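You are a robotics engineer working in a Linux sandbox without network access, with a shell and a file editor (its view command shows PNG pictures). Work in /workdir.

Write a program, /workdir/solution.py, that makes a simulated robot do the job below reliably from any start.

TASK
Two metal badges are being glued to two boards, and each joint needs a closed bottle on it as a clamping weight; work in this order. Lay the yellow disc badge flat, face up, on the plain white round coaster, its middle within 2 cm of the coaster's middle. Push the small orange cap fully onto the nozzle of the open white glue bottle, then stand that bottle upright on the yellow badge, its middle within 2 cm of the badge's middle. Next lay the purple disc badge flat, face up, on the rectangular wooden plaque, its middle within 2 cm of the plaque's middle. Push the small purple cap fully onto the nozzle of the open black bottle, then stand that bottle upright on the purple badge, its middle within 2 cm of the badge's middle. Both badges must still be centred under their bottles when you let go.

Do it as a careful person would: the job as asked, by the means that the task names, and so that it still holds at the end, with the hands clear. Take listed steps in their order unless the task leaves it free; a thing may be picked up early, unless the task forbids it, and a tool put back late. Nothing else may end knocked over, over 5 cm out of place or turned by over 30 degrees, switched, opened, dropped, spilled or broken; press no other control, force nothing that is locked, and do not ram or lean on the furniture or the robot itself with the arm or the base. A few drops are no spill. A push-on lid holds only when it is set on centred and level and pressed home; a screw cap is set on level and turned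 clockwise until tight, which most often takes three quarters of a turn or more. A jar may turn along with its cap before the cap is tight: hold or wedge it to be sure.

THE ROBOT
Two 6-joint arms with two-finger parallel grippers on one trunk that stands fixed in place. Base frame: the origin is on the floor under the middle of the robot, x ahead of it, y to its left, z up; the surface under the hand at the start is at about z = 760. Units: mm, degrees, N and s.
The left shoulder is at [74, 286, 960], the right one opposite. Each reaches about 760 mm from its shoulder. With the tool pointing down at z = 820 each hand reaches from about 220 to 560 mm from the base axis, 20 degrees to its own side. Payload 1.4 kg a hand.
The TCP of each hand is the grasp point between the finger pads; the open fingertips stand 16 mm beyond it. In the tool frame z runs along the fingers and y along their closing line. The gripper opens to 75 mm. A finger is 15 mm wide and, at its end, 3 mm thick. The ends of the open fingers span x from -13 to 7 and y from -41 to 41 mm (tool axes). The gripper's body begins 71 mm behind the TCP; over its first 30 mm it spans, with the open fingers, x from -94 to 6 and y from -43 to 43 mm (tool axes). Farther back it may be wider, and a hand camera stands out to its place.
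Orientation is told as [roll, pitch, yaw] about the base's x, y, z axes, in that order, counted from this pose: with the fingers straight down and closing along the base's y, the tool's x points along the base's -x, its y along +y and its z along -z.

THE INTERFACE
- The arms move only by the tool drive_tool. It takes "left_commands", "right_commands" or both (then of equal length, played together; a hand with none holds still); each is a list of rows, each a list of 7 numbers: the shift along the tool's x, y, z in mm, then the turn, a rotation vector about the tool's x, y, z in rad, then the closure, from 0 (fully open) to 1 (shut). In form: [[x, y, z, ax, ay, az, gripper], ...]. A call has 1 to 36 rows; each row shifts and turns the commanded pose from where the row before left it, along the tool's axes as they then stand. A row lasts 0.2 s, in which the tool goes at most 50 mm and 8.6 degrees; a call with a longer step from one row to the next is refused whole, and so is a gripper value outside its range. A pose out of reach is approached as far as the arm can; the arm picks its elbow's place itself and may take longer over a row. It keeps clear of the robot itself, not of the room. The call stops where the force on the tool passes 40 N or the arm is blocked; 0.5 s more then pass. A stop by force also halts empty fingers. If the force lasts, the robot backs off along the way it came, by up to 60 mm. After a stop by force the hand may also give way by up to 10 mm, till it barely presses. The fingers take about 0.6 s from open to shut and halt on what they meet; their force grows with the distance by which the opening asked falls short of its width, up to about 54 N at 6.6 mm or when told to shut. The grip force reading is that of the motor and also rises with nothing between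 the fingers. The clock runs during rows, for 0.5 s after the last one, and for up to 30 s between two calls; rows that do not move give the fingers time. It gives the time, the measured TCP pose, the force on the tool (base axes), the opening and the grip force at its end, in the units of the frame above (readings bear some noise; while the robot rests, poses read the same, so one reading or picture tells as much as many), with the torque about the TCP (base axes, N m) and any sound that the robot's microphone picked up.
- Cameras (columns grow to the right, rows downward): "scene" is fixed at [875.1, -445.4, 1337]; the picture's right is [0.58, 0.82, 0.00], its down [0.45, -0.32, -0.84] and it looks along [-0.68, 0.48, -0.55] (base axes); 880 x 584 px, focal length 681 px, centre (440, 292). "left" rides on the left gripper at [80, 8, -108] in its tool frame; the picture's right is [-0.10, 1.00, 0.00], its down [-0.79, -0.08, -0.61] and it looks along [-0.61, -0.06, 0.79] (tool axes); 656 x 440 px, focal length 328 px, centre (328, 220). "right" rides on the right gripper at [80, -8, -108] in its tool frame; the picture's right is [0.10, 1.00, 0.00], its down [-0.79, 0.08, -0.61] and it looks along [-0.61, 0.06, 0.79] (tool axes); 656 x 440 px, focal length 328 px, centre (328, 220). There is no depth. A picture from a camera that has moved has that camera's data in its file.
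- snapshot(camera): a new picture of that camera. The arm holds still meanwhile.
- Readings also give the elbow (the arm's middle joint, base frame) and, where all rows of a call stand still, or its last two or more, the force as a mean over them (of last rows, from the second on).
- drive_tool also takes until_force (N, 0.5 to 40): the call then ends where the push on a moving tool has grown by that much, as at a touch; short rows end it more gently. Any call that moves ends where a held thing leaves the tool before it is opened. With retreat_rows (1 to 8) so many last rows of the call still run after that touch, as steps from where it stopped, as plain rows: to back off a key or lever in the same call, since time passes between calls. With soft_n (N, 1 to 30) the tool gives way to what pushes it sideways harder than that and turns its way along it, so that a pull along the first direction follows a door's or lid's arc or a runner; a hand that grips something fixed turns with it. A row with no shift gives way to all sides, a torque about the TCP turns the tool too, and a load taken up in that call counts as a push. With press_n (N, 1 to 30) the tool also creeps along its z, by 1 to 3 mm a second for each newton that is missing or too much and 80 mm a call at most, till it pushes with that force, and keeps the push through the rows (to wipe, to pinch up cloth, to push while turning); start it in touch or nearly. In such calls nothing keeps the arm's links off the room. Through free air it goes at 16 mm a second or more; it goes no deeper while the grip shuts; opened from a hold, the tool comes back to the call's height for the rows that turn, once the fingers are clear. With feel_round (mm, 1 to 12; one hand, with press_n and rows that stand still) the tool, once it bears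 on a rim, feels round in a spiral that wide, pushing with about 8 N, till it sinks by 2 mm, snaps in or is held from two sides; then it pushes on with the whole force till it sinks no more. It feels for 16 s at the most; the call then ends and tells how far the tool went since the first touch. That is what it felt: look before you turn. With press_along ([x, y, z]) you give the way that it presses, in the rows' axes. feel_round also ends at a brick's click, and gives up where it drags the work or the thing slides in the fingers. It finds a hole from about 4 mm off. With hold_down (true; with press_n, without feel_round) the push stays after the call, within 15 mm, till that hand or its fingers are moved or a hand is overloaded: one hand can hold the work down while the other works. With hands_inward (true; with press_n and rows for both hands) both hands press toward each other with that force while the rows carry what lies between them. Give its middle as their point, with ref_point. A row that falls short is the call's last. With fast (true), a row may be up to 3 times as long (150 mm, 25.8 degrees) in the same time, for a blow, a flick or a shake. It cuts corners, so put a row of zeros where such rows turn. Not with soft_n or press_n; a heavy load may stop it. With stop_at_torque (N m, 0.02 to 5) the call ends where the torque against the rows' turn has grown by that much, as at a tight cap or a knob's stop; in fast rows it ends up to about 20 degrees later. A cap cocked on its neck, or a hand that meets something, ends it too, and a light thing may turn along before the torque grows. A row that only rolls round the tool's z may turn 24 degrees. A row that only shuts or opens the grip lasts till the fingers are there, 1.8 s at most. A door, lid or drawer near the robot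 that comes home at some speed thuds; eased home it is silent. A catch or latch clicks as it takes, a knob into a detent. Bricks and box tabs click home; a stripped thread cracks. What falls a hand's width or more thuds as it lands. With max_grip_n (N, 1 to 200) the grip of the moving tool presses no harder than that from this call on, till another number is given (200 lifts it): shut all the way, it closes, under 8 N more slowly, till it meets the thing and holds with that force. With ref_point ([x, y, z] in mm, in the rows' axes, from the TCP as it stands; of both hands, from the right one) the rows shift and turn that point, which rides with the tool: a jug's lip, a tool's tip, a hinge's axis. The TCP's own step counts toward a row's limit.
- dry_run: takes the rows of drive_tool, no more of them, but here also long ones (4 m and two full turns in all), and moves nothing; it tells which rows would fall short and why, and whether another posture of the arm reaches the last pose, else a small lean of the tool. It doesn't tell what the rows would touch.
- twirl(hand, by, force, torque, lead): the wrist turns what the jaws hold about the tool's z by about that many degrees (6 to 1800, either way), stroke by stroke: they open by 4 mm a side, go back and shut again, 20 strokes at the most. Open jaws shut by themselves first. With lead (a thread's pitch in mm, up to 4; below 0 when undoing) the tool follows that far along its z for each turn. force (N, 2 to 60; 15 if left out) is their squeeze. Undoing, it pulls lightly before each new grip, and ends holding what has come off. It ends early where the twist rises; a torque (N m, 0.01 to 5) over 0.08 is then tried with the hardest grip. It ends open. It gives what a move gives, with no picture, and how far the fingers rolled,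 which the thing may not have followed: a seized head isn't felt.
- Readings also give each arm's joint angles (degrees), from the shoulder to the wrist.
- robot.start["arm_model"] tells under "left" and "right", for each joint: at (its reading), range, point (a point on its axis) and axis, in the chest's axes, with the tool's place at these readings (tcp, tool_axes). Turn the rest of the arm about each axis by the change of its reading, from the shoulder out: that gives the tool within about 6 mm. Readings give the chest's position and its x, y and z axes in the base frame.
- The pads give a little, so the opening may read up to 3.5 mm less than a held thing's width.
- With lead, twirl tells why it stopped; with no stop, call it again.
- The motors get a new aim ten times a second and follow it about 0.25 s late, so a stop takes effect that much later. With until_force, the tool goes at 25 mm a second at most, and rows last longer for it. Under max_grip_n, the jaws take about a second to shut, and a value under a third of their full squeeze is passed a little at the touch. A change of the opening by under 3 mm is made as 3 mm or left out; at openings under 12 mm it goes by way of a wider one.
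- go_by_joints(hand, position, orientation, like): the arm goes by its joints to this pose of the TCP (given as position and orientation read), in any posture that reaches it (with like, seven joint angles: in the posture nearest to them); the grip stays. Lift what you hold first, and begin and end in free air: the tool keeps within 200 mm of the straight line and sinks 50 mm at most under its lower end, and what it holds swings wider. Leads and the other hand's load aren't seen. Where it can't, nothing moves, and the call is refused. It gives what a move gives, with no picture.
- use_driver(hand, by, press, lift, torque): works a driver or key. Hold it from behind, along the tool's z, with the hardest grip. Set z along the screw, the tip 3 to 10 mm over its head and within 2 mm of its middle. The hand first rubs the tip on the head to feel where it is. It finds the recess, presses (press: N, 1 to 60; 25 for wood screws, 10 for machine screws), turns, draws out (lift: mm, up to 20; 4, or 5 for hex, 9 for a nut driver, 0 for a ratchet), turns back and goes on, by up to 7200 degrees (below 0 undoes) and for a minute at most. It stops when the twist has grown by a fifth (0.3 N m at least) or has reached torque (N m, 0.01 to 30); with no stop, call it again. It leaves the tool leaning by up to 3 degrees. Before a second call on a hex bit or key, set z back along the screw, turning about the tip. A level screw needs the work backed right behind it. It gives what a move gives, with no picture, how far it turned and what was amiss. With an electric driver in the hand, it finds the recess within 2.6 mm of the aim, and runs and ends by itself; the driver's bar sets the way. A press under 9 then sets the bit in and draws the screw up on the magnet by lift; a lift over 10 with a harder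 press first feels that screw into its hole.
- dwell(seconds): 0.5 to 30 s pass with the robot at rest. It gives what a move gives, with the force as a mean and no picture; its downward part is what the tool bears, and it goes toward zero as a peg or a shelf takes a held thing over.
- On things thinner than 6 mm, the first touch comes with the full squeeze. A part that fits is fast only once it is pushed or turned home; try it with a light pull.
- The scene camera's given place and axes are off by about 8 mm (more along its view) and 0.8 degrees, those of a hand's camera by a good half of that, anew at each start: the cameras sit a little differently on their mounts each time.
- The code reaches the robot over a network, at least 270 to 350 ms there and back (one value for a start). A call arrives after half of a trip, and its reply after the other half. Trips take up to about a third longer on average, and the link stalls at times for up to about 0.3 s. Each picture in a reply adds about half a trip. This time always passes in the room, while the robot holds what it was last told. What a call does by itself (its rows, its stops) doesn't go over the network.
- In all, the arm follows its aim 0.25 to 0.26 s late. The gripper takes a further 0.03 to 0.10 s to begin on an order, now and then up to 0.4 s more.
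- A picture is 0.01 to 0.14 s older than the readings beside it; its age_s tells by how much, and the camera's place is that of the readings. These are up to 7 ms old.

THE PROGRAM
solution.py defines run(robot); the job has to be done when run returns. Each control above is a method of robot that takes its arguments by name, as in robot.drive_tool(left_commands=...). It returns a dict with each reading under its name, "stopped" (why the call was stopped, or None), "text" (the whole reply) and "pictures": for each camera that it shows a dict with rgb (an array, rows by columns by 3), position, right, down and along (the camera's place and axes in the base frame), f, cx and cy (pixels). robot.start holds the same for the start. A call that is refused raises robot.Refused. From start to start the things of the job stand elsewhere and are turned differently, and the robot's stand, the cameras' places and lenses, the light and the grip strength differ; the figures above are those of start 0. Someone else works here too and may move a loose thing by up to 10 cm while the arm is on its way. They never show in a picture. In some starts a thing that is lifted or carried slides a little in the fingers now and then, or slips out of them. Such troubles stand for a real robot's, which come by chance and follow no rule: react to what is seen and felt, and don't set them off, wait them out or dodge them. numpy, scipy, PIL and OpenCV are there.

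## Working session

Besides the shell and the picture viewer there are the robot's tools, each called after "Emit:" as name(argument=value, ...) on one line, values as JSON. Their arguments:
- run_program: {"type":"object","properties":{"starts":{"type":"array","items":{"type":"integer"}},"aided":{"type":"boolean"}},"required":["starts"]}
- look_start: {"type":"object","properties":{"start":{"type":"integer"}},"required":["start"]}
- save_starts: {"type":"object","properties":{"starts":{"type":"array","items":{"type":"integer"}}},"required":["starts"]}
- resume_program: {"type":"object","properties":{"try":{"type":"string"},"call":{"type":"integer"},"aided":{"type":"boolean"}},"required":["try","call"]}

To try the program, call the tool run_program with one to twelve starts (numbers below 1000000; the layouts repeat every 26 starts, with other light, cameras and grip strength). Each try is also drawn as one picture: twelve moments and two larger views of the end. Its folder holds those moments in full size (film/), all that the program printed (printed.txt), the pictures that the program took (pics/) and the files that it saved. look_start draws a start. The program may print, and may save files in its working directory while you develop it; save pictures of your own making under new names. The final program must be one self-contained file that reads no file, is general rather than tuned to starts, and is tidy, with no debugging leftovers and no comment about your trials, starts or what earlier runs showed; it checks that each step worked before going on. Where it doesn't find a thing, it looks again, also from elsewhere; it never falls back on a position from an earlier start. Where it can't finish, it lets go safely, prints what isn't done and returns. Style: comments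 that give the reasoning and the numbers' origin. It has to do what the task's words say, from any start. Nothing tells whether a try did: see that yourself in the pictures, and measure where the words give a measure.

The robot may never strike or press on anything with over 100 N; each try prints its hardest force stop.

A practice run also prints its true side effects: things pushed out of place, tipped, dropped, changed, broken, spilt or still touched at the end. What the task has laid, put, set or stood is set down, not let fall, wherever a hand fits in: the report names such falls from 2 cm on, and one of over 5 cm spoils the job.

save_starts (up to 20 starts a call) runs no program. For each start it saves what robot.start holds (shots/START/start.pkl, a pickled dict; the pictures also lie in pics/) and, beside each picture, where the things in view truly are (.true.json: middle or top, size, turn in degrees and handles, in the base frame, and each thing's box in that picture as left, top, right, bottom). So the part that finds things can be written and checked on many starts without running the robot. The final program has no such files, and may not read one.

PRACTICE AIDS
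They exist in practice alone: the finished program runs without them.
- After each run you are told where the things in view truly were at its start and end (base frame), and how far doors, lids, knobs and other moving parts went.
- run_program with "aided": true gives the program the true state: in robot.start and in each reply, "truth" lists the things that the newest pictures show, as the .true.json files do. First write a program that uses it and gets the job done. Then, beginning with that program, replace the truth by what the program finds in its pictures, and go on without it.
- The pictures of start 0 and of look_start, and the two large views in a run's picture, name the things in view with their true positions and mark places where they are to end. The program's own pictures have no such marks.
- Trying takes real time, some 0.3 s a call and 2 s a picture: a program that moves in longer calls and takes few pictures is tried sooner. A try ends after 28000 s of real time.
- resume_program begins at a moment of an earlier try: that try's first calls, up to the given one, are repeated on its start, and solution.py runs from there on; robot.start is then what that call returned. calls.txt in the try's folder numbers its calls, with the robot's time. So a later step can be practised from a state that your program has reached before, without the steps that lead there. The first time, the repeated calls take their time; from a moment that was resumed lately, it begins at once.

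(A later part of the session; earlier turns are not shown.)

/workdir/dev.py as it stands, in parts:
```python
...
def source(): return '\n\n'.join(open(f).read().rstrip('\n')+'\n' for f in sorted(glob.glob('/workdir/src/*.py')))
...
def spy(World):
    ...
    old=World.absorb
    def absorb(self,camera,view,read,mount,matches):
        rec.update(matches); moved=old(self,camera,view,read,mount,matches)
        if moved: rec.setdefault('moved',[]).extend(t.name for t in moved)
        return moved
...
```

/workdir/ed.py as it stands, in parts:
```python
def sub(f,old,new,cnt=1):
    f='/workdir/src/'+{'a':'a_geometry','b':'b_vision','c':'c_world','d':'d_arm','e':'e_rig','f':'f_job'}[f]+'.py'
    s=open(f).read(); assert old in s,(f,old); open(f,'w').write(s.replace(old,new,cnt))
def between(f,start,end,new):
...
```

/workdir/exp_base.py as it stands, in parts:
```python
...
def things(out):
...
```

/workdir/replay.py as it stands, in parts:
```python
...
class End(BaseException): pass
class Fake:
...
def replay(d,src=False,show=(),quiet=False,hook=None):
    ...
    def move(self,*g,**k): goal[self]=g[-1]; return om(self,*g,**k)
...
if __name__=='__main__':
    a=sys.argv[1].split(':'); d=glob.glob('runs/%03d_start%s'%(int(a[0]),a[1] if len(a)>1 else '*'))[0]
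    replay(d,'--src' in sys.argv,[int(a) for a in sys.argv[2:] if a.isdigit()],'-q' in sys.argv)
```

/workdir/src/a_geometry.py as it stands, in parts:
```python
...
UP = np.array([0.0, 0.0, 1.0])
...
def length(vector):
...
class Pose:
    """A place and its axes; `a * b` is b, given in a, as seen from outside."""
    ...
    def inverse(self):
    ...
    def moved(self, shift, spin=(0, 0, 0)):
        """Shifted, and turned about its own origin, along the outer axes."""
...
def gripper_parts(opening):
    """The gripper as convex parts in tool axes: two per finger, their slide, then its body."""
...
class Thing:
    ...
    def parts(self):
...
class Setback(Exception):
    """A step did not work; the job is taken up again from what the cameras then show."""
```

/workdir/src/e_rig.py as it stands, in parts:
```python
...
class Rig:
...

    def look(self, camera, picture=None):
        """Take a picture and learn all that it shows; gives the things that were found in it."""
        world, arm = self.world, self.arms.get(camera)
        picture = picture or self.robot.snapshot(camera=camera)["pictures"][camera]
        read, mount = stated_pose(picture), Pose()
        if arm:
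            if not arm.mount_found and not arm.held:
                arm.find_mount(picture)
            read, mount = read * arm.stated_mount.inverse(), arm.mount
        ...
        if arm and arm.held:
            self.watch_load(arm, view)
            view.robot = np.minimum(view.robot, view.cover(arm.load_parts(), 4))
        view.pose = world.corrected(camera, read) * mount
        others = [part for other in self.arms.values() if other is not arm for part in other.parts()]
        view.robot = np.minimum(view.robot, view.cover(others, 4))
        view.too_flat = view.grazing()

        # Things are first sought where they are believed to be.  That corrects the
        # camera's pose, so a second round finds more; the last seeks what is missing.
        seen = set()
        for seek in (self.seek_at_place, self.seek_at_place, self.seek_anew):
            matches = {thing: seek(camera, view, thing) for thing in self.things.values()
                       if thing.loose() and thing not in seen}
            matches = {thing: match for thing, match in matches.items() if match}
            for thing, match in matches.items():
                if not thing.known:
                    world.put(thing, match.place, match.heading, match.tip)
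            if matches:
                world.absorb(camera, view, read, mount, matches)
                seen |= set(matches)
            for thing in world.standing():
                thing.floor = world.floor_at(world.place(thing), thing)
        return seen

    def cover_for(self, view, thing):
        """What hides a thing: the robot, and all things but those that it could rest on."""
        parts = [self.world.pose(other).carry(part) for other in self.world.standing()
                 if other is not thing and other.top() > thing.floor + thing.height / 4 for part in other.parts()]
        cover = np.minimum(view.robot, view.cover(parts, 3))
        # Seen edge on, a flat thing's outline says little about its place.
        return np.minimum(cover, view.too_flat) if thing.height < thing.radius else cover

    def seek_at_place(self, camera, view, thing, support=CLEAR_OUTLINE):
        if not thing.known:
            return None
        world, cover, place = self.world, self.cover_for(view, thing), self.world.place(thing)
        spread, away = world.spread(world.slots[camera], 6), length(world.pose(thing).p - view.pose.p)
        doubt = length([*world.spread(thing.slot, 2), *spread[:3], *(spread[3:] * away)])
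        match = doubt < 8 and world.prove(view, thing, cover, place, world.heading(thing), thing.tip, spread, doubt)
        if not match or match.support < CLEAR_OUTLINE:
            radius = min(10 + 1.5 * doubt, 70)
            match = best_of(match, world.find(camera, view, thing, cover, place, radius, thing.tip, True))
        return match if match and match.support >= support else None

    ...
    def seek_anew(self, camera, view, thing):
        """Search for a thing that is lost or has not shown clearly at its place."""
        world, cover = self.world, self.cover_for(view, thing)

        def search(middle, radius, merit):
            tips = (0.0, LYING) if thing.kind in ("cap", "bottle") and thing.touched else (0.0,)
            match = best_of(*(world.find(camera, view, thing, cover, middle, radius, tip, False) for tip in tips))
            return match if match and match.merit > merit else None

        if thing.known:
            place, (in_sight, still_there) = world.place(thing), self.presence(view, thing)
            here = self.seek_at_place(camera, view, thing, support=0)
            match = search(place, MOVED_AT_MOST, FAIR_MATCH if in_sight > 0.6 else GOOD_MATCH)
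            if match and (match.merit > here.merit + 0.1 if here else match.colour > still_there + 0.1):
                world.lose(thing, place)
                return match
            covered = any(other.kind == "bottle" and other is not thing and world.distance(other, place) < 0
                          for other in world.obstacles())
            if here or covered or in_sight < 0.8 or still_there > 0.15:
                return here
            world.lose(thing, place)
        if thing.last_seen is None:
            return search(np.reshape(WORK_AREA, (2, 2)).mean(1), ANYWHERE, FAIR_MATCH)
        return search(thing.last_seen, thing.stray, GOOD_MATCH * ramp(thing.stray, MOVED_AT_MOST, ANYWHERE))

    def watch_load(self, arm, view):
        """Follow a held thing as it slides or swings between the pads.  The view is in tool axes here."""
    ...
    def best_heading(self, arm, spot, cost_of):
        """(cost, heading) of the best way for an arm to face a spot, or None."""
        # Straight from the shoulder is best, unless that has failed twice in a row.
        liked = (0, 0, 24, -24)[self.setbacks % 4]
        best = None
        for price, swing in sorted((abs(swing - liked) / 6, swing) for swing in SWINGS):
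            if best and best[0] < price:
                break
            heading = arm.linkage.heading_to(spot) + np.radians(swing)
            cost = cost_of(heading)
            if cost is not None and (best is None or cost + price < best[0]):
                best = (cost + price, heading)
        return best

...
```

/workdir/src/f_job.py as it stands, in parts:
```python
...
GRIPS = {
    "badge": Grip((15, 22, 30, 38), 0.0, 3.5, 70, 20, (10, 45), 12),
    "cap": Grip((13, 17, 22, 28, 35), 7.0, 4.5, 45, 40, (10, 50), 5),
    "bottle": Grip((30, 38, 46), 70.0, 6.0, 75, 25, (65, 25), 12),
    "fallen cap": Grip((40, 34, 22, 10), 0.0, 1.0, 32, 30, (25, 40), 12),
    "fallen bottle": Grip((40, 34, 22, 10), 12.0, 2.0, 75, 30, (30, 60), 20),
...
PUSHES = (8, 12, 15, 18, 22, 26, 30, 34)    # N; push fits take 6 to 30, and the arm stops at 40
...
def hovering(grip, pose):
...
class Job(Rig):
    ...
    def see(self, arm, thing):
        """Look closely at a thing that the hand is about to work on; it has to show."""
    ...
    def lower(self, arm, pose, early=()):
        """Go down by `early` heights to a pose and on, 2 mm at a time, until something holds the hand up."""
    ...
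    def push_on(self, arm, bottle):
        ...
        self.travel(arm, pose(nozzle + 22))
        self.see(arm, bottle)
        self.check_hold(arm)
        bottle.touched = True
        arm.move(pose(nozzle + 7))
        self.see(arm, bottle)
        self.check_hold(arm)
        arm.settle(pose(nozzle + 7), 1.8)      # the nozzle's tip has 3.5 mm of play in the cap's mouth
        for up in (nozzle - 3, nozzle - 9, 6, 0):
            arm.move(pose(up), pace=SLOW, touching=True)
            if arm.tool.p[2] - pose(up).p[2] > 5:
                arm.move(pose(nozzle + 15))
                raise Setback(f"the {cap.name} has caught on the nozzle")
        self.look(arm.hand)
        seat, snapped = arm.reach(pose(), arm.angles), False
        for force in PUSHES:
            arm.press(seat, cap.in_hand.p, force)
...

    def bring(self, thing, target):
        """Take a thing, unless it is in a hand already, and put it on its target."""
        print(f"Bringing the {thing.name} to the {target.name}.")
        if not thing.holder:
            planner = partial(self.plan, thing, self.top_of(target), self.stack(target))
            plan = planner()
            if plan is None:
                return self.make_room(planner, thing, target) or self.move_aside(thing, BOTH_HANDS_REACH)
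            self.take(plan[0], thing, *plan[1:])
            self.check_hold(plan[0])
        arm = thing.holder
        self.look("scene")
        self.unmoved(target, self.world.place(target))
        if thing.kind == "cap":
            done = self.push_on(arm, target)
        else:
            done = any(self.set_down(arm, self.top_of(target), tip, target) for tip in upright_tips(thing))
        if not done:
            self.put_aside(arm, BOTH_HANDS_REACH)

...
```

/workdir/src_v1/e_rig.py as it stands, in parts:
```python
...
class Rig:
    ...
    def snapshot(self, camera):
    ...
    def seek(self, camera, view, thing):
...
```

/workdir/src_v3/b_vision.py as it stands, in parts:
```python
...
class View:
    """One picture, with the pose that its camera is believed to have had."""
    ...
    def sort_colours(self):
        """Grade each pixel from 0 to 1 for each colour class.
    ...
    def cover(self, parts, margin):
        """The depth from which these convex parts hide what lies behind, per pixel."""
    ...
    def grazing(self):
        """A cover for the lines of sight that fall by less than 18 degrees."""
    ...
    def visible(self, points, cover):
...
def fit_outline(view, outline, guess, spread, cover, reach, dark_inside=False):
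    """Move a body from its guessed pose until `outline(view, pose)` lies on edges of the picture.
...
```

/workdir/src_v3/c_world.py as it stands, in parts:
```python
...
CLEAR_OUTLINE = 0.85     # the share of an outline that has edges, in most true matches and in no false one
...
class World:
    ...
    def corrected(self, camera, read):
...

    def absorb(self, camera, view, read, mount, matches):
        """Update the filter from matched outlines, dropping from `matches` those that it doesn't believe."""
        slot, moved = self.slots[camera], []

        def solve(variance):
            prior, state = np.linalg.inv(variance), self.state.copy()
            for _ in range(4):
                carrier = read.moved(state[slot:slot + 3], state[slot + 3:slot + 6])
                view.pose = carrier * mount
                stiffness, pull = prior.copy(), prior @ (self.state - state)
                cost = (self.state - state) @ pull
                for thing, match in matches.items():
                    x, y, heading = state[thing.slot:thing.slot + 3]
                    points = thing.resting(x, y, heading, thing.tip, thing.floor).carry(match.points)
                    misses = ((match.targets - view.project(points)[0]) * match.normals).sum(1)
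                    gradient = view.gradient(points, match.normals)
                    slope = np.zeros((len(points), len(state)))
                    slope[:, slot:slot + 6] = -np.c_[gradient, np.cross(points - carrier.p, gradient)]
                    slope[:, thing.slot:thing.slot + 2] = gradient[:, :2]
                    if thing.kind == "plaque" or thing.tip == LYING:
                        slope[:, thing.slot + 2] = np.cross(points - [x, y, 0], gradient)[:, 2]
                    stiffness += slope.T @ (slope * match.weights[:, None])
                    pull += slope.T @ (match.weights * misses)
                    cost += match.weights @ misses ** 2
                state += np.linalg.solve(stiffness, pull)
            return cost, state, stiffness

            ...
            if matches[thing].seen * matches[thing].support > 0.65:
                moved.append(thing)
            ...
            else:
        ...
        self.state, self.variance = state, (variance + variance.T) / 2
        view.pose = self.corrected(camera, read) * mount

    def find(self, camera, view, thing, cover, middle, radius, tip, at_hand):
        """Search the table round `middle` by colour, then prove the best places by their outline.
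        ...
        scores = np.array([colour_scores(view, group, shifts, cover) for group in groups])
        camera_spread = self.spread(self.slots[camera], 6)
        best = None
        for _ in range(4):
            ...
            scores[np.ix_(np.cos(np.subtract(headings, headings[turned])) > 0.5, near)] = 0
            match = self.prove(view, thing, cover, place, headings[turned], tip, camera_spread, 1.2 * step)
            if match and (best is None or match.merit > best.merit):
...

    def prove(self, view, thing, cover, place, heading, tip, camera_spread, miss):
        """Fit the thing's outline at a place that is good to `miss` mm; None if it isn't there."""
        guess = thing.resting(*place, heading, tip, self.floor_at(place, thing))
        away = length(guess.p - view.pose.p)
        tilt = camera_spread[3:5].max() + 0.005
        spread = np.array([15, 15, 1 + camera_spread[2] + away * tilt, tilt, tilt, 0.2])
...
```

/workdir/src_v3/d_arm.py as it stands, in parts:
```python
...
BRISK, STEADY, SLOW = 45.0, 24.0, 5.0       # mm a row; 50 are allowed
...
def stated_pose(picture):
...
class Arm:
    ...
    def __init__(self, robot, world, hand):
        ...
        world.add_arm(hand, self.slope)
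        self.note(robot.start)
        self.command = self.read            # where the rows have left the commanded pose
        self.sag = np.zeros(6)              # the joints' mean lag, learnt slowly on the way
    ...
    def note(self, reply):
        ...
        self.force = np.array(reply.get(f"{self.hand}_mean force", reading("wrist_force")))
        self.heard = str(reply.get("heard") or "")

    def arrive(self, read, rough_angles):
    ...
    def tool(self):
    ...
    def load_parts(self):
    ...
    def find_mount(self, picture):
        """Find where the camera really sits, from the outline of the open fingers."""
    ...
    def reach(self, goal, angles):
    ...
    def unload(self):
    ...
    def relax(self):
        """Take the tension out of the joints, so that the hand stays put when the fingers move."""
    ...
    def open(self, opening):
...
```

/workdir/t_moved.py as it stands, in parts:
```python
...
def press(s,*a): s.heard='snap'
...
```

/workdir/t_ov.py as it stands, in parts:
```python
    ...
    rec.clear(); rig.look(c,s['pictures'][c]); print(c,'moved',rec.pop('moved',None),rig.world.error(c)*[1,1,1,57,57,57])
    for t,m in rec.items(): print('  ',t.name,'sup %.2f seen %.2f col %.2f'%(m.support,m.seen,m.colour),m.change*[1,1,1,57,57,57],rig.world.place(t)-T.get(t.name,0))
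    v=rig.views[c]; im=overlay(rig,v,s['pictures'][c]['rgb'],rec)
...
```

```bash
cd /workdir; cat > /tmp/e.py <<'E'
import sys; sys.path.insert(0,'/workdir')
from ed import *
sub('d','''        self.heard = str(reply.get("heard") or "")
''','''        self.heard += str(reply.get("heard") or "")
''')
sub('d','''        self.note(robot.start)
''','''        self.heard = ""                     # all sounds since this was last emptied
        self.note(robot.start)
''')
between('e','    def look(self, camera, picture=None):','        # Things are first sought','''    def take_view(self, camera, picture=None):
        """Take a picture, and work out from where it was taken and what the robot hides in it."""
        arm = self.arms.get(camera)
        picture = picture or self.robot.snapshot(camera=camera)["pictures"][camera]
        read, mount = stated_pose(picture), Pose()
        if arm:
            if not arm.mount_found and not arm.held:
                arm.find_mount(picture)
            read, mount = read * arm.stated_mount.inverse(), arm.mount
            arm.arrive(read, arm.angles)
        view = self.views[camera] = View(picture, mount)
        view.camera, view.read, view.mount = camera, read, mount
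        view.sort_colours()
        view.robot = view.cover(gripper_parts(arm.opening) if arm else [], 2)
        if arm and arm.held:
            self.watch_load(arm, view)
            view.robot = np.minimum(view.robot, view.cover(arm.load_parts(), 4))
        view.pose = self.world.corrected(camera, read) * mount
        others = [part for other in self.arms.values() if other is not arm for part in other.parts()]
        view.robot = np.minimum(view.robot, view.cover(others, 4))
        view.too_flat = view.grazing()
        return view

    def look(self, camera, picture=None):
        """Take a picture and learn all that it shows; gives the things that were found in it."""
        world, view = self.world, self.take_view(camera, picture)
''')
import re
for f in ('c_world','e_rig'):
    p=f'/workdir/src/{f}.py'; s=open(p).read()
    s=s.replace('seek(camera, view, thing)','seek(view, thing)').replace('world.absorb(camera, view, read, mount, matches)','world.absorb(view, matches)')
    s=s.replace('(self, camera, view, thing','(self, view, thing').replace('find(camera, view,','find(view,').replace('seek_at_place(camera, view,','seek_at_place(view,')
    s=s.replace('def absorb(self, camera, view, read, mount, matches):','def absorb(self, view, matches):')
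    open(p,'w').write(s)
sub('c','slot, moved = self.slots[camera], []','slot, moved = self.slots[view.camera], []')
sub('c','carrier = read.moved(','carrier = view.read.moved(')
sub('c','view.pose = carrier * mount','view.pose = carrier * view.mount')
sub('c','view.pose = self.corrected(camera, read) * mount','view.pose = self.corrected(view.camera, view.read) * view.mount')
sub('c','''        camera_spread = self.spread(self.slots[camera], 6)
        best = None''','''        best = None''')
sub('c','headings[turned], tip, camera_spread, 1.2 * step)','headings[turned], tip, 1.2 * step)')
sub('c','def prove(self, view, thing, cover, place, heading, tip, camera_spread, miss):','def prove(self, view, thing, cover, place, heading, tip, miss):')
sub('c','''        away = length(guess.p - view.pose.p)
''','''        away, camera_spread = length(guess.p - view.pose.p), self.spread(self.slots[view.camera], 6)
''')
sub('e','world.spread(world.slots[camera], 6)','world.spread(world.slots[view.camera], 6)')
sub('e','thing.tip, spread, doubt)','thing.tip, doubt)')
sub('e','''    def seek_at_place(self, view, thing, support=CLEAR_OUTLINE):''','''    def seek_at_place(self, view, thing, support=CLEAR_OUTLINE):''')

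between('f','        for up in (nozzle - 3, nozzle - 9, 6, 0):','    def bring(','''        arm.heard = ""
        for up in (nozzle - 3, nozzle - 9, 6, 0):
            arm.move(pose(up), pace=SLOW, touching=True)
            if arm.tool.p[2] - pose(up).p[2] > 5 and "snap" not in arm.heard:
                arm.move(pose(nozzle + 15))
                raise Setback(f"the {cap.name} has caught on the nozzle")
        self.look(arm.hand)
        seat = arm.reach(pose(), arm.angles)
        for force in PUSHES:
            snapped = "snap" in arm.heard       # one push more follows the snap, to bed the cap on the collar
            arm.press(seat, cap.in_hand.p, force)
            if snapped:
                break
        arm.press(seat, cap.in_hand.p, 0)
        if "snap" not in arm.heard and self.pulls_off(arm, bottle):
            arm.move(pose(nozzle + 15), pace=SLOW)
            raise Setback(f"the {cap.name} did not snap home")
        arm.relax()
        arm.unload()
        cap.bottle, bottle.cap = bottle, cap
        arm.open(GRIPS["cap"].opening)
        arm.move(hovering(GRIPS["cap"], arm.tool))
        self.see(arm, bottle)
        return True

    def pulls_off(self, arm, bottle):
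        """Whether the held cap comes away when it is lifted a little.  If the bottle comes along, it is put back."""
        seat, standing = arm.tool, self.world.pose(bottle)
        arm.move(seat.moved(20 * UP), pace=SLOW)      # the bottle's weight takes up to 8 mm off this
        view, spread = self.take_view(arm.hand), np.array([1.5] * 3 + [0.02] * 3)
        fits = [fit_outline(view, bottle.close_outline, pose, spread, view.robot, 4.0)
                for pose in (standing, arm.tool * seat.inverse() * standing)]
        stayed, risen = (fit.support if fit else 0 for fit in fits)
        if stayed > risen:
            return True
        self.lower(arm, seat, early=(4,))
        return False

''')
E
python3 /tmp/e.py; grep -n "camera" src/c_world.py src/e_rig.py | cut -c1-170
python3 - <<'E'
s=open('/workdir/dev.py').read()
s=s.replace("""    def absorb(self,camera,view,read,mount,matches):
        rec.update(matches); moved=old(self,camera,view,read,mount,matches)""","""    def absorb(self,*a):
        rec.update(a[-1]); moved=old(self,*a)""")
open('/workdir/dev.py','w').write(s)
E
python3 replay.py 20:19 2>&1 | sed -n '/TOPPLING/,$p' | cut -c1-230 | head -60
```

```text
src/c_world.py:16:    """A Kalman filter over the cameras' pose errors and each thing's x, y and heading.
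src/c_world.py:18:    A camera's error is a shift and a turn; for a hand, six joint offsets follow,
src/c_world.py:25:        # The scene camera is said to be off by 8 mm and 0.8 degrees.
src/c_world.py:46:    def error(self, camera):
src/c_world.py:47:        return self.state[self.slots[camera]:][:6]
src/c_world.py:52:    def corrected(self, camera, read):
src/c_world.py:53:        return read.moved(self.error(camera)[:3], self.error(camera)[3:])
src/c_world.py:117:        slot, moved = self.slots[view.camera], []
src/c_world.py:165:        view.pose = self.corrected(view.camera, view.read) * view.mount
src/c_world.py:209:        away, camera_spread = length(guess.p - view.pose.p), self.spread(self.slots[view.camera], 6)
src/c_world.py:210:        tilt = camera_spread[3:5].max() + 0.005
src/c_world.py:211:        spread = np.array([15, 15, 1 + camera_spread[2] + away * tilt, tilt, tilt, 0.2])
src/e_rig.py:20:    """The robot with its two arms, and the world as its cameras have shown it."""
src/e_rig.py:26:        self.views = {}         # the latest of each camera
src/e_rig.py:29:    def take_view(self, camera, picture=None):
src/e_rig.py:31:        arm = self.arms.get(camera)
src/e_rig.py:32:        picture = picture or self.robot.snapshot(camera=camera)["pictures"][camera]
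src/e_rig.py:39:        view = self.views[camera] = View(picture, mount)
src/e_rig.py:40:        view.camera, view.read, view.mount = camera, read, mount
src/e_rig.py:46:        view.pose = self.world.corrected(camera, read) * mount
src/e_rig.py:52:    def look(self, camera, picture=None):
src/e_rig.py:54:        world, view = self.world, self.take_view(camera, picture)
src/e_rig.py:56:        # camera's pose, so a second round finds more; the last seeks what is missing.
src/e_rig.py:84:        spread, away = world.spread(world.slots[view.camera], 6), length(world.pose(thing).p - view.pose.p)
TOPPLING black bottle
129 r t220 n8  tcp [ 429.7 -209.4  866.1] went [4.3 0.7 5.7] F [-0.2 -0.7 -0.7] w 75.0 heard: thud
Setback: toppled.
130 r t222 n5 recover/move tcp [ 431.1 -210.1  909.2] miss [ 1.5 -0.7  3.1] [ 0.2 -0.7 -0.2] F [-3.   0.1 -1.7] w 75.0
131 LOOK right recover err [ 3.5  2.7  4.4 -1.1 -1.2 -1.2]   UNKNOWN ['black bottle']
132 LOOK scene recover err [-8.1  3.7  5.9 -0.2 -0.4  0.2] wbe[-0.8  1.9] pbe[1.1 2.1] cr[-0.4  1.9] pe[1.2 2.1]  UNKNOWN ['black bottle']
133 r t227 n14 seek/look_round/park/go_to_outlook/travel/move tcp [ 286.7 -406.3 1019.8] miss [ 0.3 -0.7 -0.2] [-0.1  0.   0.3] F [-1.4  1.5 -2.5] w 75.0
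134 LOOK scene seek/look_round err [-8.1  3.7  6.2 -0.2 -0.4  0.2] wbe[-0.8  1.9] pbe[1.1 2.3] cr[-0.3  1.9] pe[1.2 2. ]  UNKNOWN ['black bottle']
135 LOOK left seek/look_round err [-2.9 -1.   0.5 -0.8 -0.3 -1.1] cr[-0.4  2. ]  UNKNOWN ['black bottle']
136 LOOK right seek/look_round err [ 2.8 -3.7  1.3 -3.2  0.5  0.9]   UNKNOWN ['black bottle']
137 l t232 n6 seek/look_round/go_to_outlook/travel/move tcp [ 220.4  492.  1020.1] miss [-0.3  0.4  0.1] [ 0.1 -0.   0.1] F [-1.3 -3.1 -2.1] w 75.0
138 LOOK left seek/look_round err [-2.8 -2.  -0.1 -0.7 -0.4 -1.1]   UNKNOWN ['black bottle']
139 LOOK scene seek/look_round err [-8.1  3.8  6.4 -0.2 -0.4  0.2] wbe[-0.8  1.9] pbe[1.2 2.5] cr[-0.3  1.9] pe[1.2 2. ]  UNKNOWN ['black bottle']
140 l t236 n11 seek/look_round/go_to_outlook/travel/move tcp [ 306.3  255.4 1019.6] miss [ 0.1 -1.2 -0.4] [-0.3  0.2 -0.1] F [-2.4  0.8 -2.3] w 75.0
141 LOOK left seek/look_round err [-2.1  0.7  0.4 -0.2  0.  -0.9] wbe[-0.6  2.3] pbe[1.  2.6] cr[-0.3  2. ] pe[1.4 2.1]  UNKNOWN ['black bottle']
142 LOOK scene seek/look_round err [-7.9  4.   6.3 -0.2 -0.4  0.1] wbe[-0.7  2.2] pbe[1.1 2.7] cr[-0.2  2.1] pe[1.2 2.1]  UNKNOWN ['black bottle']
143 l t240 n7 seek/look_round/go_to_outlook/travel/move tcp [330.5 111.1 981.1] miss [0.2 0.3 1.1] [-0.1 -0.2 -0.2] F [-7.   6.5 -4. ] w 75.0
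144 LOOK left seek/look_round err [ 0.6  2.6 -0.2 -0.2  0.2 -0.8] pbe[1.  2.5] cr[-0.3  2.3] pe[1.2 2.3]  UNKNOWN ['black bottle']
145 LOOK scene seek/look_round err [-7.9  4.1  6.5 -0.2 -0.4  0.1] wbe[-0.6  2.4] pbe[1.1 2.7] cr[-0.3  2.2] pe[1.2 2.3]  UNKNOWN ['black bottle']
146 l t245 n8 seek/look_round/go_to_outlook/travel/move tcp [419.8 300.9 979.9] miss [-0.2  0.8 -0.1] [ 0.  -0.2 -0.1] F [-4.9 -0.7 -1.7] w 75.0
147 LOOK left seek/look_round err [-2.8  1.3  1.2 -0.8 -0.1 -1.1] wbe[-0.6  2.5] pbe[0.8 2.9] cr[-0.4  2.3] pe[1.4 2.3]  UNKNOWN ['black bottle']
148 LOOK scene seek/look_round err [-8.1  4.3  6.6 -0.2 -0.4  0.2] wbe[-0.8  2.4] pbe[1.  2.9] cr[-0.3  2.3] pe[1.2 2.4]  UNKNOWN ['black bottle']
149 l t249 n8 seek/look_round/go_to_outlook/travel/move tcp [329.  489.8 981. ] miss [-1.3  0.4  1. ] [0.2 0.2 0.1] F [-2.6 -2.9 -1.8] w 75.0
150 LOOK left seek/look_round err [-3.8 -0.4  0.8 -0.8 -0.4 -1. ]   UNKNOWN ['black bottle']
151 LOOK scene seek/look_round err [-8.1  4.3  6.7 -0.2 -0.4  0.2] wbe[-0.8  2.3] pbe[1.1 2.9] cr[-0.3  2.3] pe[1.1 2.4]  UNKNOWN ['black bottle']
152 l t253 n8 seek/look_round/go_to_outlook/travel/move tcp [311.1 299.2 959.4] miss [ 1.1 -0.9 -0.6] [-0.3  0.2 -0. ] F [0.7 1.3 1.5] w 75.0
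153 LOOK left seek/look_round err [-1.5  0.6  2.3 -1.  -0.4 -0.4] pbe[0.8 3. ] pe[1.3 2.4]  UNKNOWN ['black bottle']
154 LOOK scene seek/look_round err [-8.1  4.4  6.9 -0.2 -0.4  0.1] wbe[-0.9  2.3] pbe[1. 3.] cr[-0.3  2.4] pe[1.1 2.5]  UNKNOWN ['black bottle']
155 l t257 n9 seek/look_round/go_to_outlook/travel/move tcp [244.3 115.9 960.4] miss [ 0.5 -0.4  0.4] [-0.1  0.1 -0.2] F [ 0.8 -1.   0.4] w 75.0
156 LOOK left seek/look_round err [ 0.8  1.8 -0.1 -0.5  0.4 -0.8] wbe[-0.7  2.8] cr[-0.4  2.3]  UNKNOWN ['black bottle']
157 LOOK scene seek/look_round err [-8.   4.5  6.7 -0.2 -0.4  0.1] wbe[-0.6  2.8] pbe[1.1 3.1] cr[-0.3  2.5] pe[1.1 2.6]  UNKNOWN ['black bottle']
158 l t263 n15 seek/look_round/go_to_outlook/travel/move tcp [236.9 476.7 959.9] miss [ 0.2 -0.2 -0.1] [ 0.1  0.3 -0.2] F [-2.2 -4.3 -2. ] w 75.0
159 LOOK left seek/look_round err [-2.9 -0.9  0.2 -0.9 -0.6 -0.8]   UNKNOWN ['black bottle']
160 LOOK scene seek/look_round err [-8.   4.5  6.8 -0.2 -0.4  0.1] wbe[-0.8  2.6] pbe[1.1 3.1] cr[-0.3  2.5] pe[1.1 2.6]  UNKNOWN ['black bottle']
161 l t266 n6 seek/look_round/park/go_to_outlook/travel/move tcp [ 286.   404.9 1020.2] miss [-0.5 -0.8  0.2] [ 0.1  0.3 -0. ] F [0.5 2.3 0.2] w 75.0
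162 r t268 n5 seek/look_round/go_to_outlook/travel/move tcp [ 220.3 -491.4 1020.1] miss [-0.2  0.1  0.1] [-0.2  0.1 -0.3] F [-2.1  3.3 -2.9] w 75.0
163 LOOK right seek/look_round err [ 1.3 -4.5  1.4 -2.7  1.8  0.9]   UNKNOWN ['black bottle']
164 LOOK scene seek/look_round err [-8.   4.5  6.9 -0.2 -0.4  0.1] wbe[-0.8  2.5] bbe[-12.4  -1.9](0.62) pbe[1.1 3.1] cr[-0.3  2.5] pe[1.1 2.6] 
165 r t272 n6 seek/look_round/park/go_to_outlook/travel/move tcp [ 287.3 -406.  1020.3] miss [ 0.9 -0.4  0.3] [ 0.2 -0.1  0.4] F [-1.7  1.2 -2. ] w 75.0
Setting the black bottle right.
166 r t275 n9 set_right/take/travel/move tcp [ 338.9 -222.8  847.7] miss [ 0.2  0.2 -0.3] [-0.3  0.5  0.2] F [ 1.4 -0.4  1.4] w 75.0
167 LOOK right set_right/take/see/glance err [ 4.8  1.   3.8 -2.  -1.9 -0.3] wbe[-0.7  2.6] bbe[2.5 1.5] pe[1.3 2.7] 
Setback: the black bottle has been moved.
168 r t278 n5 recover/move tcp [ 339.4 -222.1  889.7] miss [0.6 0.6 0.9] [ 0.1 -0.2 -0. ] F [ 0.4 -0.5 -4. ] w 75.0
169 LOOK right recover err [ 5.   1.6  4.5 -2.1 -1.5 -0.3] wbe[-0.7  2.4] bbe[2.6 2.1] pbe[1.1 2.8](0.72) cr[-0.2  2.6] pe[1.8 3.1] 
170 LOOK scene recover err [-8.1  4.7  7.  -0.2 -0.4  0.2] wbe[-0.7  2.4] pbe[1.2 3. ] cr[-0.2  2.6] pe[1.4 2.7] 
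Setting the black bottle right.
171 r t282 n3 set_right/take/travel/move tcp [ 355.1 -219.2  849.5] miss [ 1.5 -0.1  1.5] [ 0.   0.1 -0.1] F [-0.8  0.1  2.1] w 75.0
172 LOOK right set_right/take/see/glance err [ 4.3  2.6  3.8 -2.1 -1.9 -0.1] wbe[-0.8  2.3] bbe[2.6 1.6](0.77) pe[1.4 2.7] 
173 r t284 n5 set_right/take/move tcp [ 382.9 -212.4  788.3] miss [ 0.1 -0.3  0.3] [-0.   0.3  0. ] F [-2.7  0.1  1.4] w 75.0
174 LOOK right set_right/take/glance err [ 4.1  2.7  3.4 -2.  -1.9 -0.1] wbe[-0.7  2.4]  UNKNOWN ['black bottle']
Setback: the black bottle is not where it was.
175 r t287 n5 recover/move tcp [ 383.1 -212.5  829.9] miss [0.6 0.5 1.1] [ 0.1 -0.2 -0. ] F [-1.4  0.3 -2.6] w 75.0
176 LOOK right recover err [ 4.2  2.6  3.4 -2.  -1.8 -0.1] wbe[-0.8  2.4]  UNKNOWN ['black bottle']
177 LOOK scene recover err [-8.1  4.6  7.  -0.2 -0.4  0.2] wbe[-0.8  2.3] bbe[45.3 12.7](0.61) pbe[1.2 3.1] cr[-0.2  2.5] pe[1.3 2.6] 
Setting the black bottle right.
178 r t291 n4 set_right/take/travel/move tcp [ 398.2 -208.3  850.4] miss [1.7 0.6 2.3] [ 0.1 -0.5 -0.1] F [-0.5  0.4 -2.8] w 75.0
179 LOOK right set_right/take/see/glance err [ 4.9  3.8  3.1 -2.  -1.7  0. ] wbe[-0.9  2.4] pbe[1.  2.5](0.69) pe[1.4 2.8]  UNKNOWN ['black bottle']
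Setback: the black bottle is not where it was.
180 r t294 n5 recover/move tcp [ 399.6 -207.   891. ] miss [0.4 0.9 1. ] [ 0.  -0.1 -0. ] F [ 0.7 -0.2 -2.5] w 75.0
```

```bash
cd /workdir; python3 replay.py 20:19 -q 131 132 136 167 174 179 2>&1 | tail -2
```

```text
Bringing the black bottle to the purple badge.
Done: both badges are centred on their boards, each under its closed bottle.
```

View /workdir/pics/v.png

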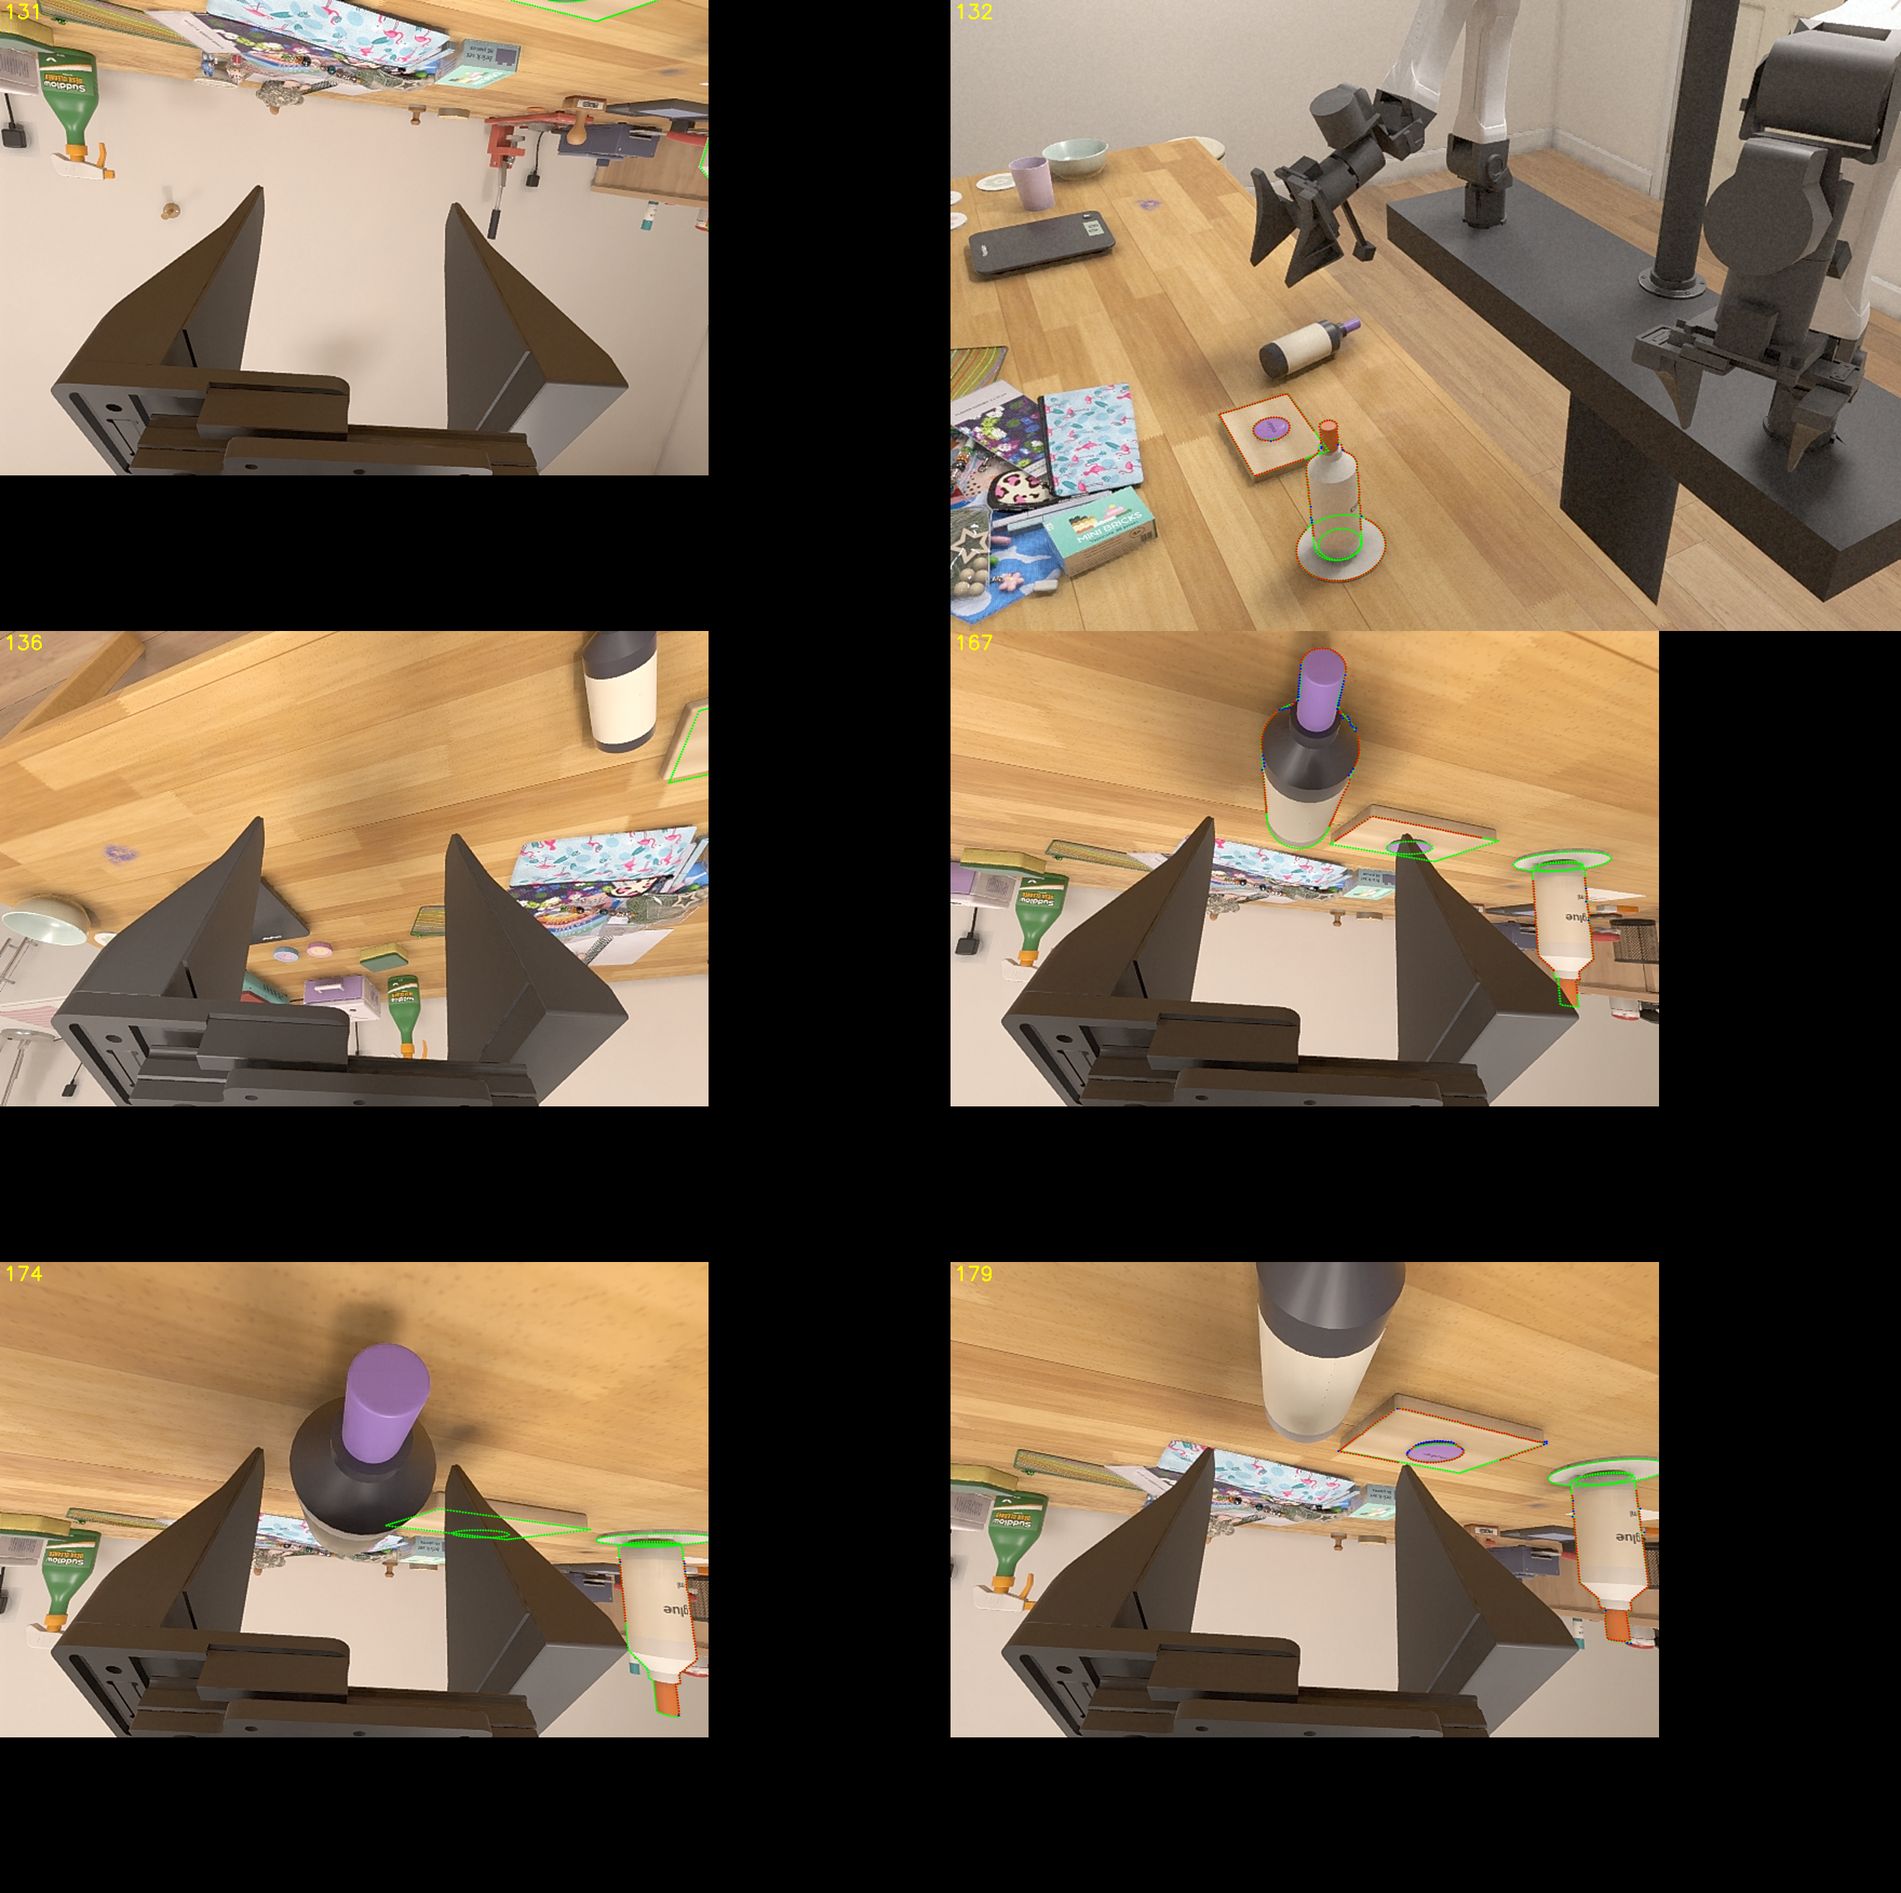

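```bash
cd /workdir; cat > t_ly2.py <<'E'
import sys
from replay import *
run_,start=sys.argv[1].split(':'); calls=[int(a) for a in sys.argv[2:]]
d=glob.glob('runs/%03d_start%s'%(int(run_),start))[0]
new={}; exec(source(),new)
def hook(ns,job,F,camera,seen,rec):
    if F.i not in calls: return
    old=job.views[camera]; W=job.world
    name=[t for t in job.things.values() if t.kind=='bottle' and (t.tip or not t.known)][0]
    tr=F.truth[name.name]; print(F.i,camera,name.name,'truth',tr['centre'],tr.get('tilt'),'seen',name in seen)
    v=old; v.camera=camera; cover=job.cover_for(v,name)
    W2=new['World'](); W2.state,W2.variance,W2.things=W.state,W.variance,W.things
    op=new['World'].prove
    def prove(self,view,thing,cover,place,heading,tip,miss):
        of=new['fit_outline']; got=[]
        new['fit_outline']=lambda *a,**k:(got.append(of(*a,**k)),got[-1])[1]
        m=op(self,view,thing,cover,place,heading,tip,miss); new['fit_outline']=of; g=got[-1]
        print('    cand',place-tr['centre'][:2],'h %.0f'%np.degrees(heading),g and ('sup %.2f seen %.2f col %.2f'%(g.support,g.seen,g.colour),g.place-tr['centre'][:2],g.change*[1,1,1,57,57,57]),'OK' if m else '')
        return m
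    new['World'].prove=prove
    W2.find(v,name,cover,np.array(tr['centre'][:2])+[33,-21],130,new['LYING'],False); new['World'].prove=op
    if F.i==calls[-1]: raise End('done')
replay(d,quiet=True,hook=hook)
E
python3 t_ly2.py 20:19 132 134 139 169 170 177 2>&1 | grep -v "^[BS]" | cut -c1-200
```

```text
TOPPLING black bottle
132 scene black bottle truth [387.0, -212.0, 784.0] 90 seen False
    cand [43.  5.] h 15 ('sup 0.61 seen 1.00 col 0.40', array([42.6,  7.6]), array([-0.5,  3.1, -3. ,  0. , -0. , -0.4])) OK
    cand [67. 33.] h 60 ('sup 0.24 seen 1.00 col 0.28', array([66., 37.]), array([-1.2,  4.1, -1.1, -0. ,  0. , -0.2])) 
    cand [-1.  1.] h 135 ('sup 0.27 seen 1.00 col 0.44', array([-6. , -2.4]), array([ 0.7,  3. , -2.8,  0. ,  0. ,  6.6])) 
    cand [91. 79.] h 255 ('sup 0.21 seen 1.00 col 0.12', array([89.3, 71.5]), array([ 3.6, -9.1,  2.5,  0. , -0. , -4.2])) 
134 scene black bottle truth [387.0, -212.0, 784.0] 90 seen False
    cand [45.4 13.8] h 30 ('sup 0.24 seen 1.00 col 0.40', array([49.4, 21.7]), array([ 2. , 11.8, -1.1,  0. , -0. , -3.3])) 
    cand [-13.   5.] h 195 ('sup 0.95 seen 1.00 col 0.28', array([ 0.8, -0.2]), array([14. , -5.8, -0.7,  0. , -0. , -0.5])) 
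    cand [87. 81.] h 255 ('sup 0.28 seen 1.00 col 0.13', array([89.7, 72.2]), array([  6.9, -10.1,   4.3,   0. ,  -0. ,  -3.4])) 
    cand [-1.  9.] h 105 ('sup 0.21 seen 1.00 col 0.22', array([4.9, 1.8]), array([13.4, -4.8,  1.1,  0. ,  0. ,  6. ])) 
139 scene black bottle truth [387.0, -212.0, 784.0] 90 seen False
    cand [45.4 13.8] h 30 ('sup 0.26 seen 1.00 col 0.40', array([49.4, 21.5]), array([ 2. , 11.4, -1.6,  0. , -0. , -3.2])) 
    cand [-13.   5.] h 195 ('sup 0.94 seen 1.00 col 0.28', array([ 0.6, -0.6]), array([13.8, -6.2, -1. , -0. , -0. , -0.5])) 
    cand [87. 81.] h 255 ('sup 0.33 seen 1.00 col 0.11', array([89.4, 71.7]), array([  6. , -10.3,   4.7,   0. ,  -0. ,  -2.8])) 
    cand [-1.  9.] h 105 ('sup 0.34 seen 1.00 col 0.25', array([ 1.7, -0.3]), array([13.9, -5.3,  0.3,  0. ,  0. ,  9.1])) 
169 right black bottle truth [387.0, -212.0, 784.0] 90 seen True
    cand [35. 17.] h 180 ('sup 0.21 seen 1.00 col 0.57', array([34.8, 14.3]), array([-0.3,  2.1,  1.7, -0. ,  0. ,  3.7])) 
170 scene black bottle truth [387.0, -212.0, 784.0] 90 seen False
    cand [41.7  6.3] h 15 ('sup 0.62 seen 1.00 col 0.43', array([44.2, 11.1]), array([ 2.4,  5.1, -1.1,  0. , -0. , -0.3])) OK
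    cand [-9. -7.] h 180 ('sup 0.94 seen 1.00 col 0.32', array([-1.1, -4.7]), array([ 5.6, 20.5, -4.1, -0. ,  0. , 14.1])) 
    cand [87. 93.] h 255 ('sup 0.24 seen 1.00 col 0.12', array([90.9, 78.5]), array([  6.9, -15.3,   4.8,   0. ,  -0. ,  -2.4])) 
    cand [-1. 17.] h 120 ('sup 0.32 seen 1.00 col 0.32', array([3.8, 5.8]), array([  1.4, -13. ,   4.3,   0. ,   0. ,  -3. ])) 
177 scene black bottle truth [387.0, -212.0, 784.0] 90 seen True
    cand [41.7  6.3] h 15 ('sup 0.62 seen 1.00 col 0.49', array([45.5, 14.1]), array([ 3.8,  7.9,  1. ,  0. , -0. , -0.1])) OK
    cand [87. 89.] h 255 ('sup 0.22 seen 1.00 col 0.12', array([90. , 75.7]), array([  7. , -14.5,   3.1,   0. ,  -0. ,  -3.2])) 
    cand [-5. -3.] h 180 ('sup 0.94 seen 0.81 col 0.16', array([ 0.5, -0.8]), array([ 3.2, 20.3, -1.4, -0. ,  0. , 14. ])) 
    cand [15. 33.] h 75 ('sup 0.21 seen 0.90 col 0.33', array([12.7, 36.3]), array([-0.3,  2.8, -1.3, -0. ,  0. ,  1.6])) 
done
```

```bash
cd /workdir; python3 - <<'E'
s=open('t_ly2.py').read()
s=s.replace("        return m\n","""        if g and g.support>.85:
            for col,pts,ins in new['probes'](thing,g.pose,view.pose.p):
                px,sn=view.visible(pts,cover); print('        ',col,ins,np.round(100*new['sample'](view.classes[col],px)).astype(int))
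                if col=='pale': t=new['sample'](view.tones,px); w=np.median(view.tones[view.classes['wood']>.9],axis=0); print('         tones',np.round(100*(t-w).mean(0)))
        return m
""")
open('t_ly2.py','w').write(s)
E
python3 t_ly2.py 20:19 134 2>&1 | grep -v "^[BS]" | cut -c1-200
```

```text
TOPPLING black bottle
134 scene black bottle truth [387.0, -212.0, 784.0] 90 seen False
    cand [45.4 13.8] h 30 ('sup 0.24 seen 1.00 col 0.40', array([49.4, 21.7]), array([ 2. , 11.8, -1.1,  0. , -0. , -3.3])) 
    cand [-13.   5.] h 195 ('sup 0.95 seen 1.00 col 0.28', array([ 0.8, -0.2]), array([14. , -5.8, -0.7,  0. , -0. , -0.5])) 
         label True [100 100 100 100 100 100 100 100 100  32  22  62]
         pale True [100 100 100   4  12  15]
         tones [ 14. -13. -24.]
         dark True [  0   3   0  34   0 100 100 100]
         label False [  0   0   0   0   0 100  99 100 100 100   0   5]
    cand [87. 81.] h 255 ('sup 0.28 seen 1.00 col 0.13', array([89.7, 72.2]), array([  6.9, -10.1,   4.3,   0. ,  -0. ,  -3.4])) 
    cand [-1.  9.] h 105 ('sup 0.21 seen 1.00 col 0.22', array([4.9, 1.8]), array([13.4, -4.8,  1.1,  0. ,  0. ,  6. ])) 
done
```

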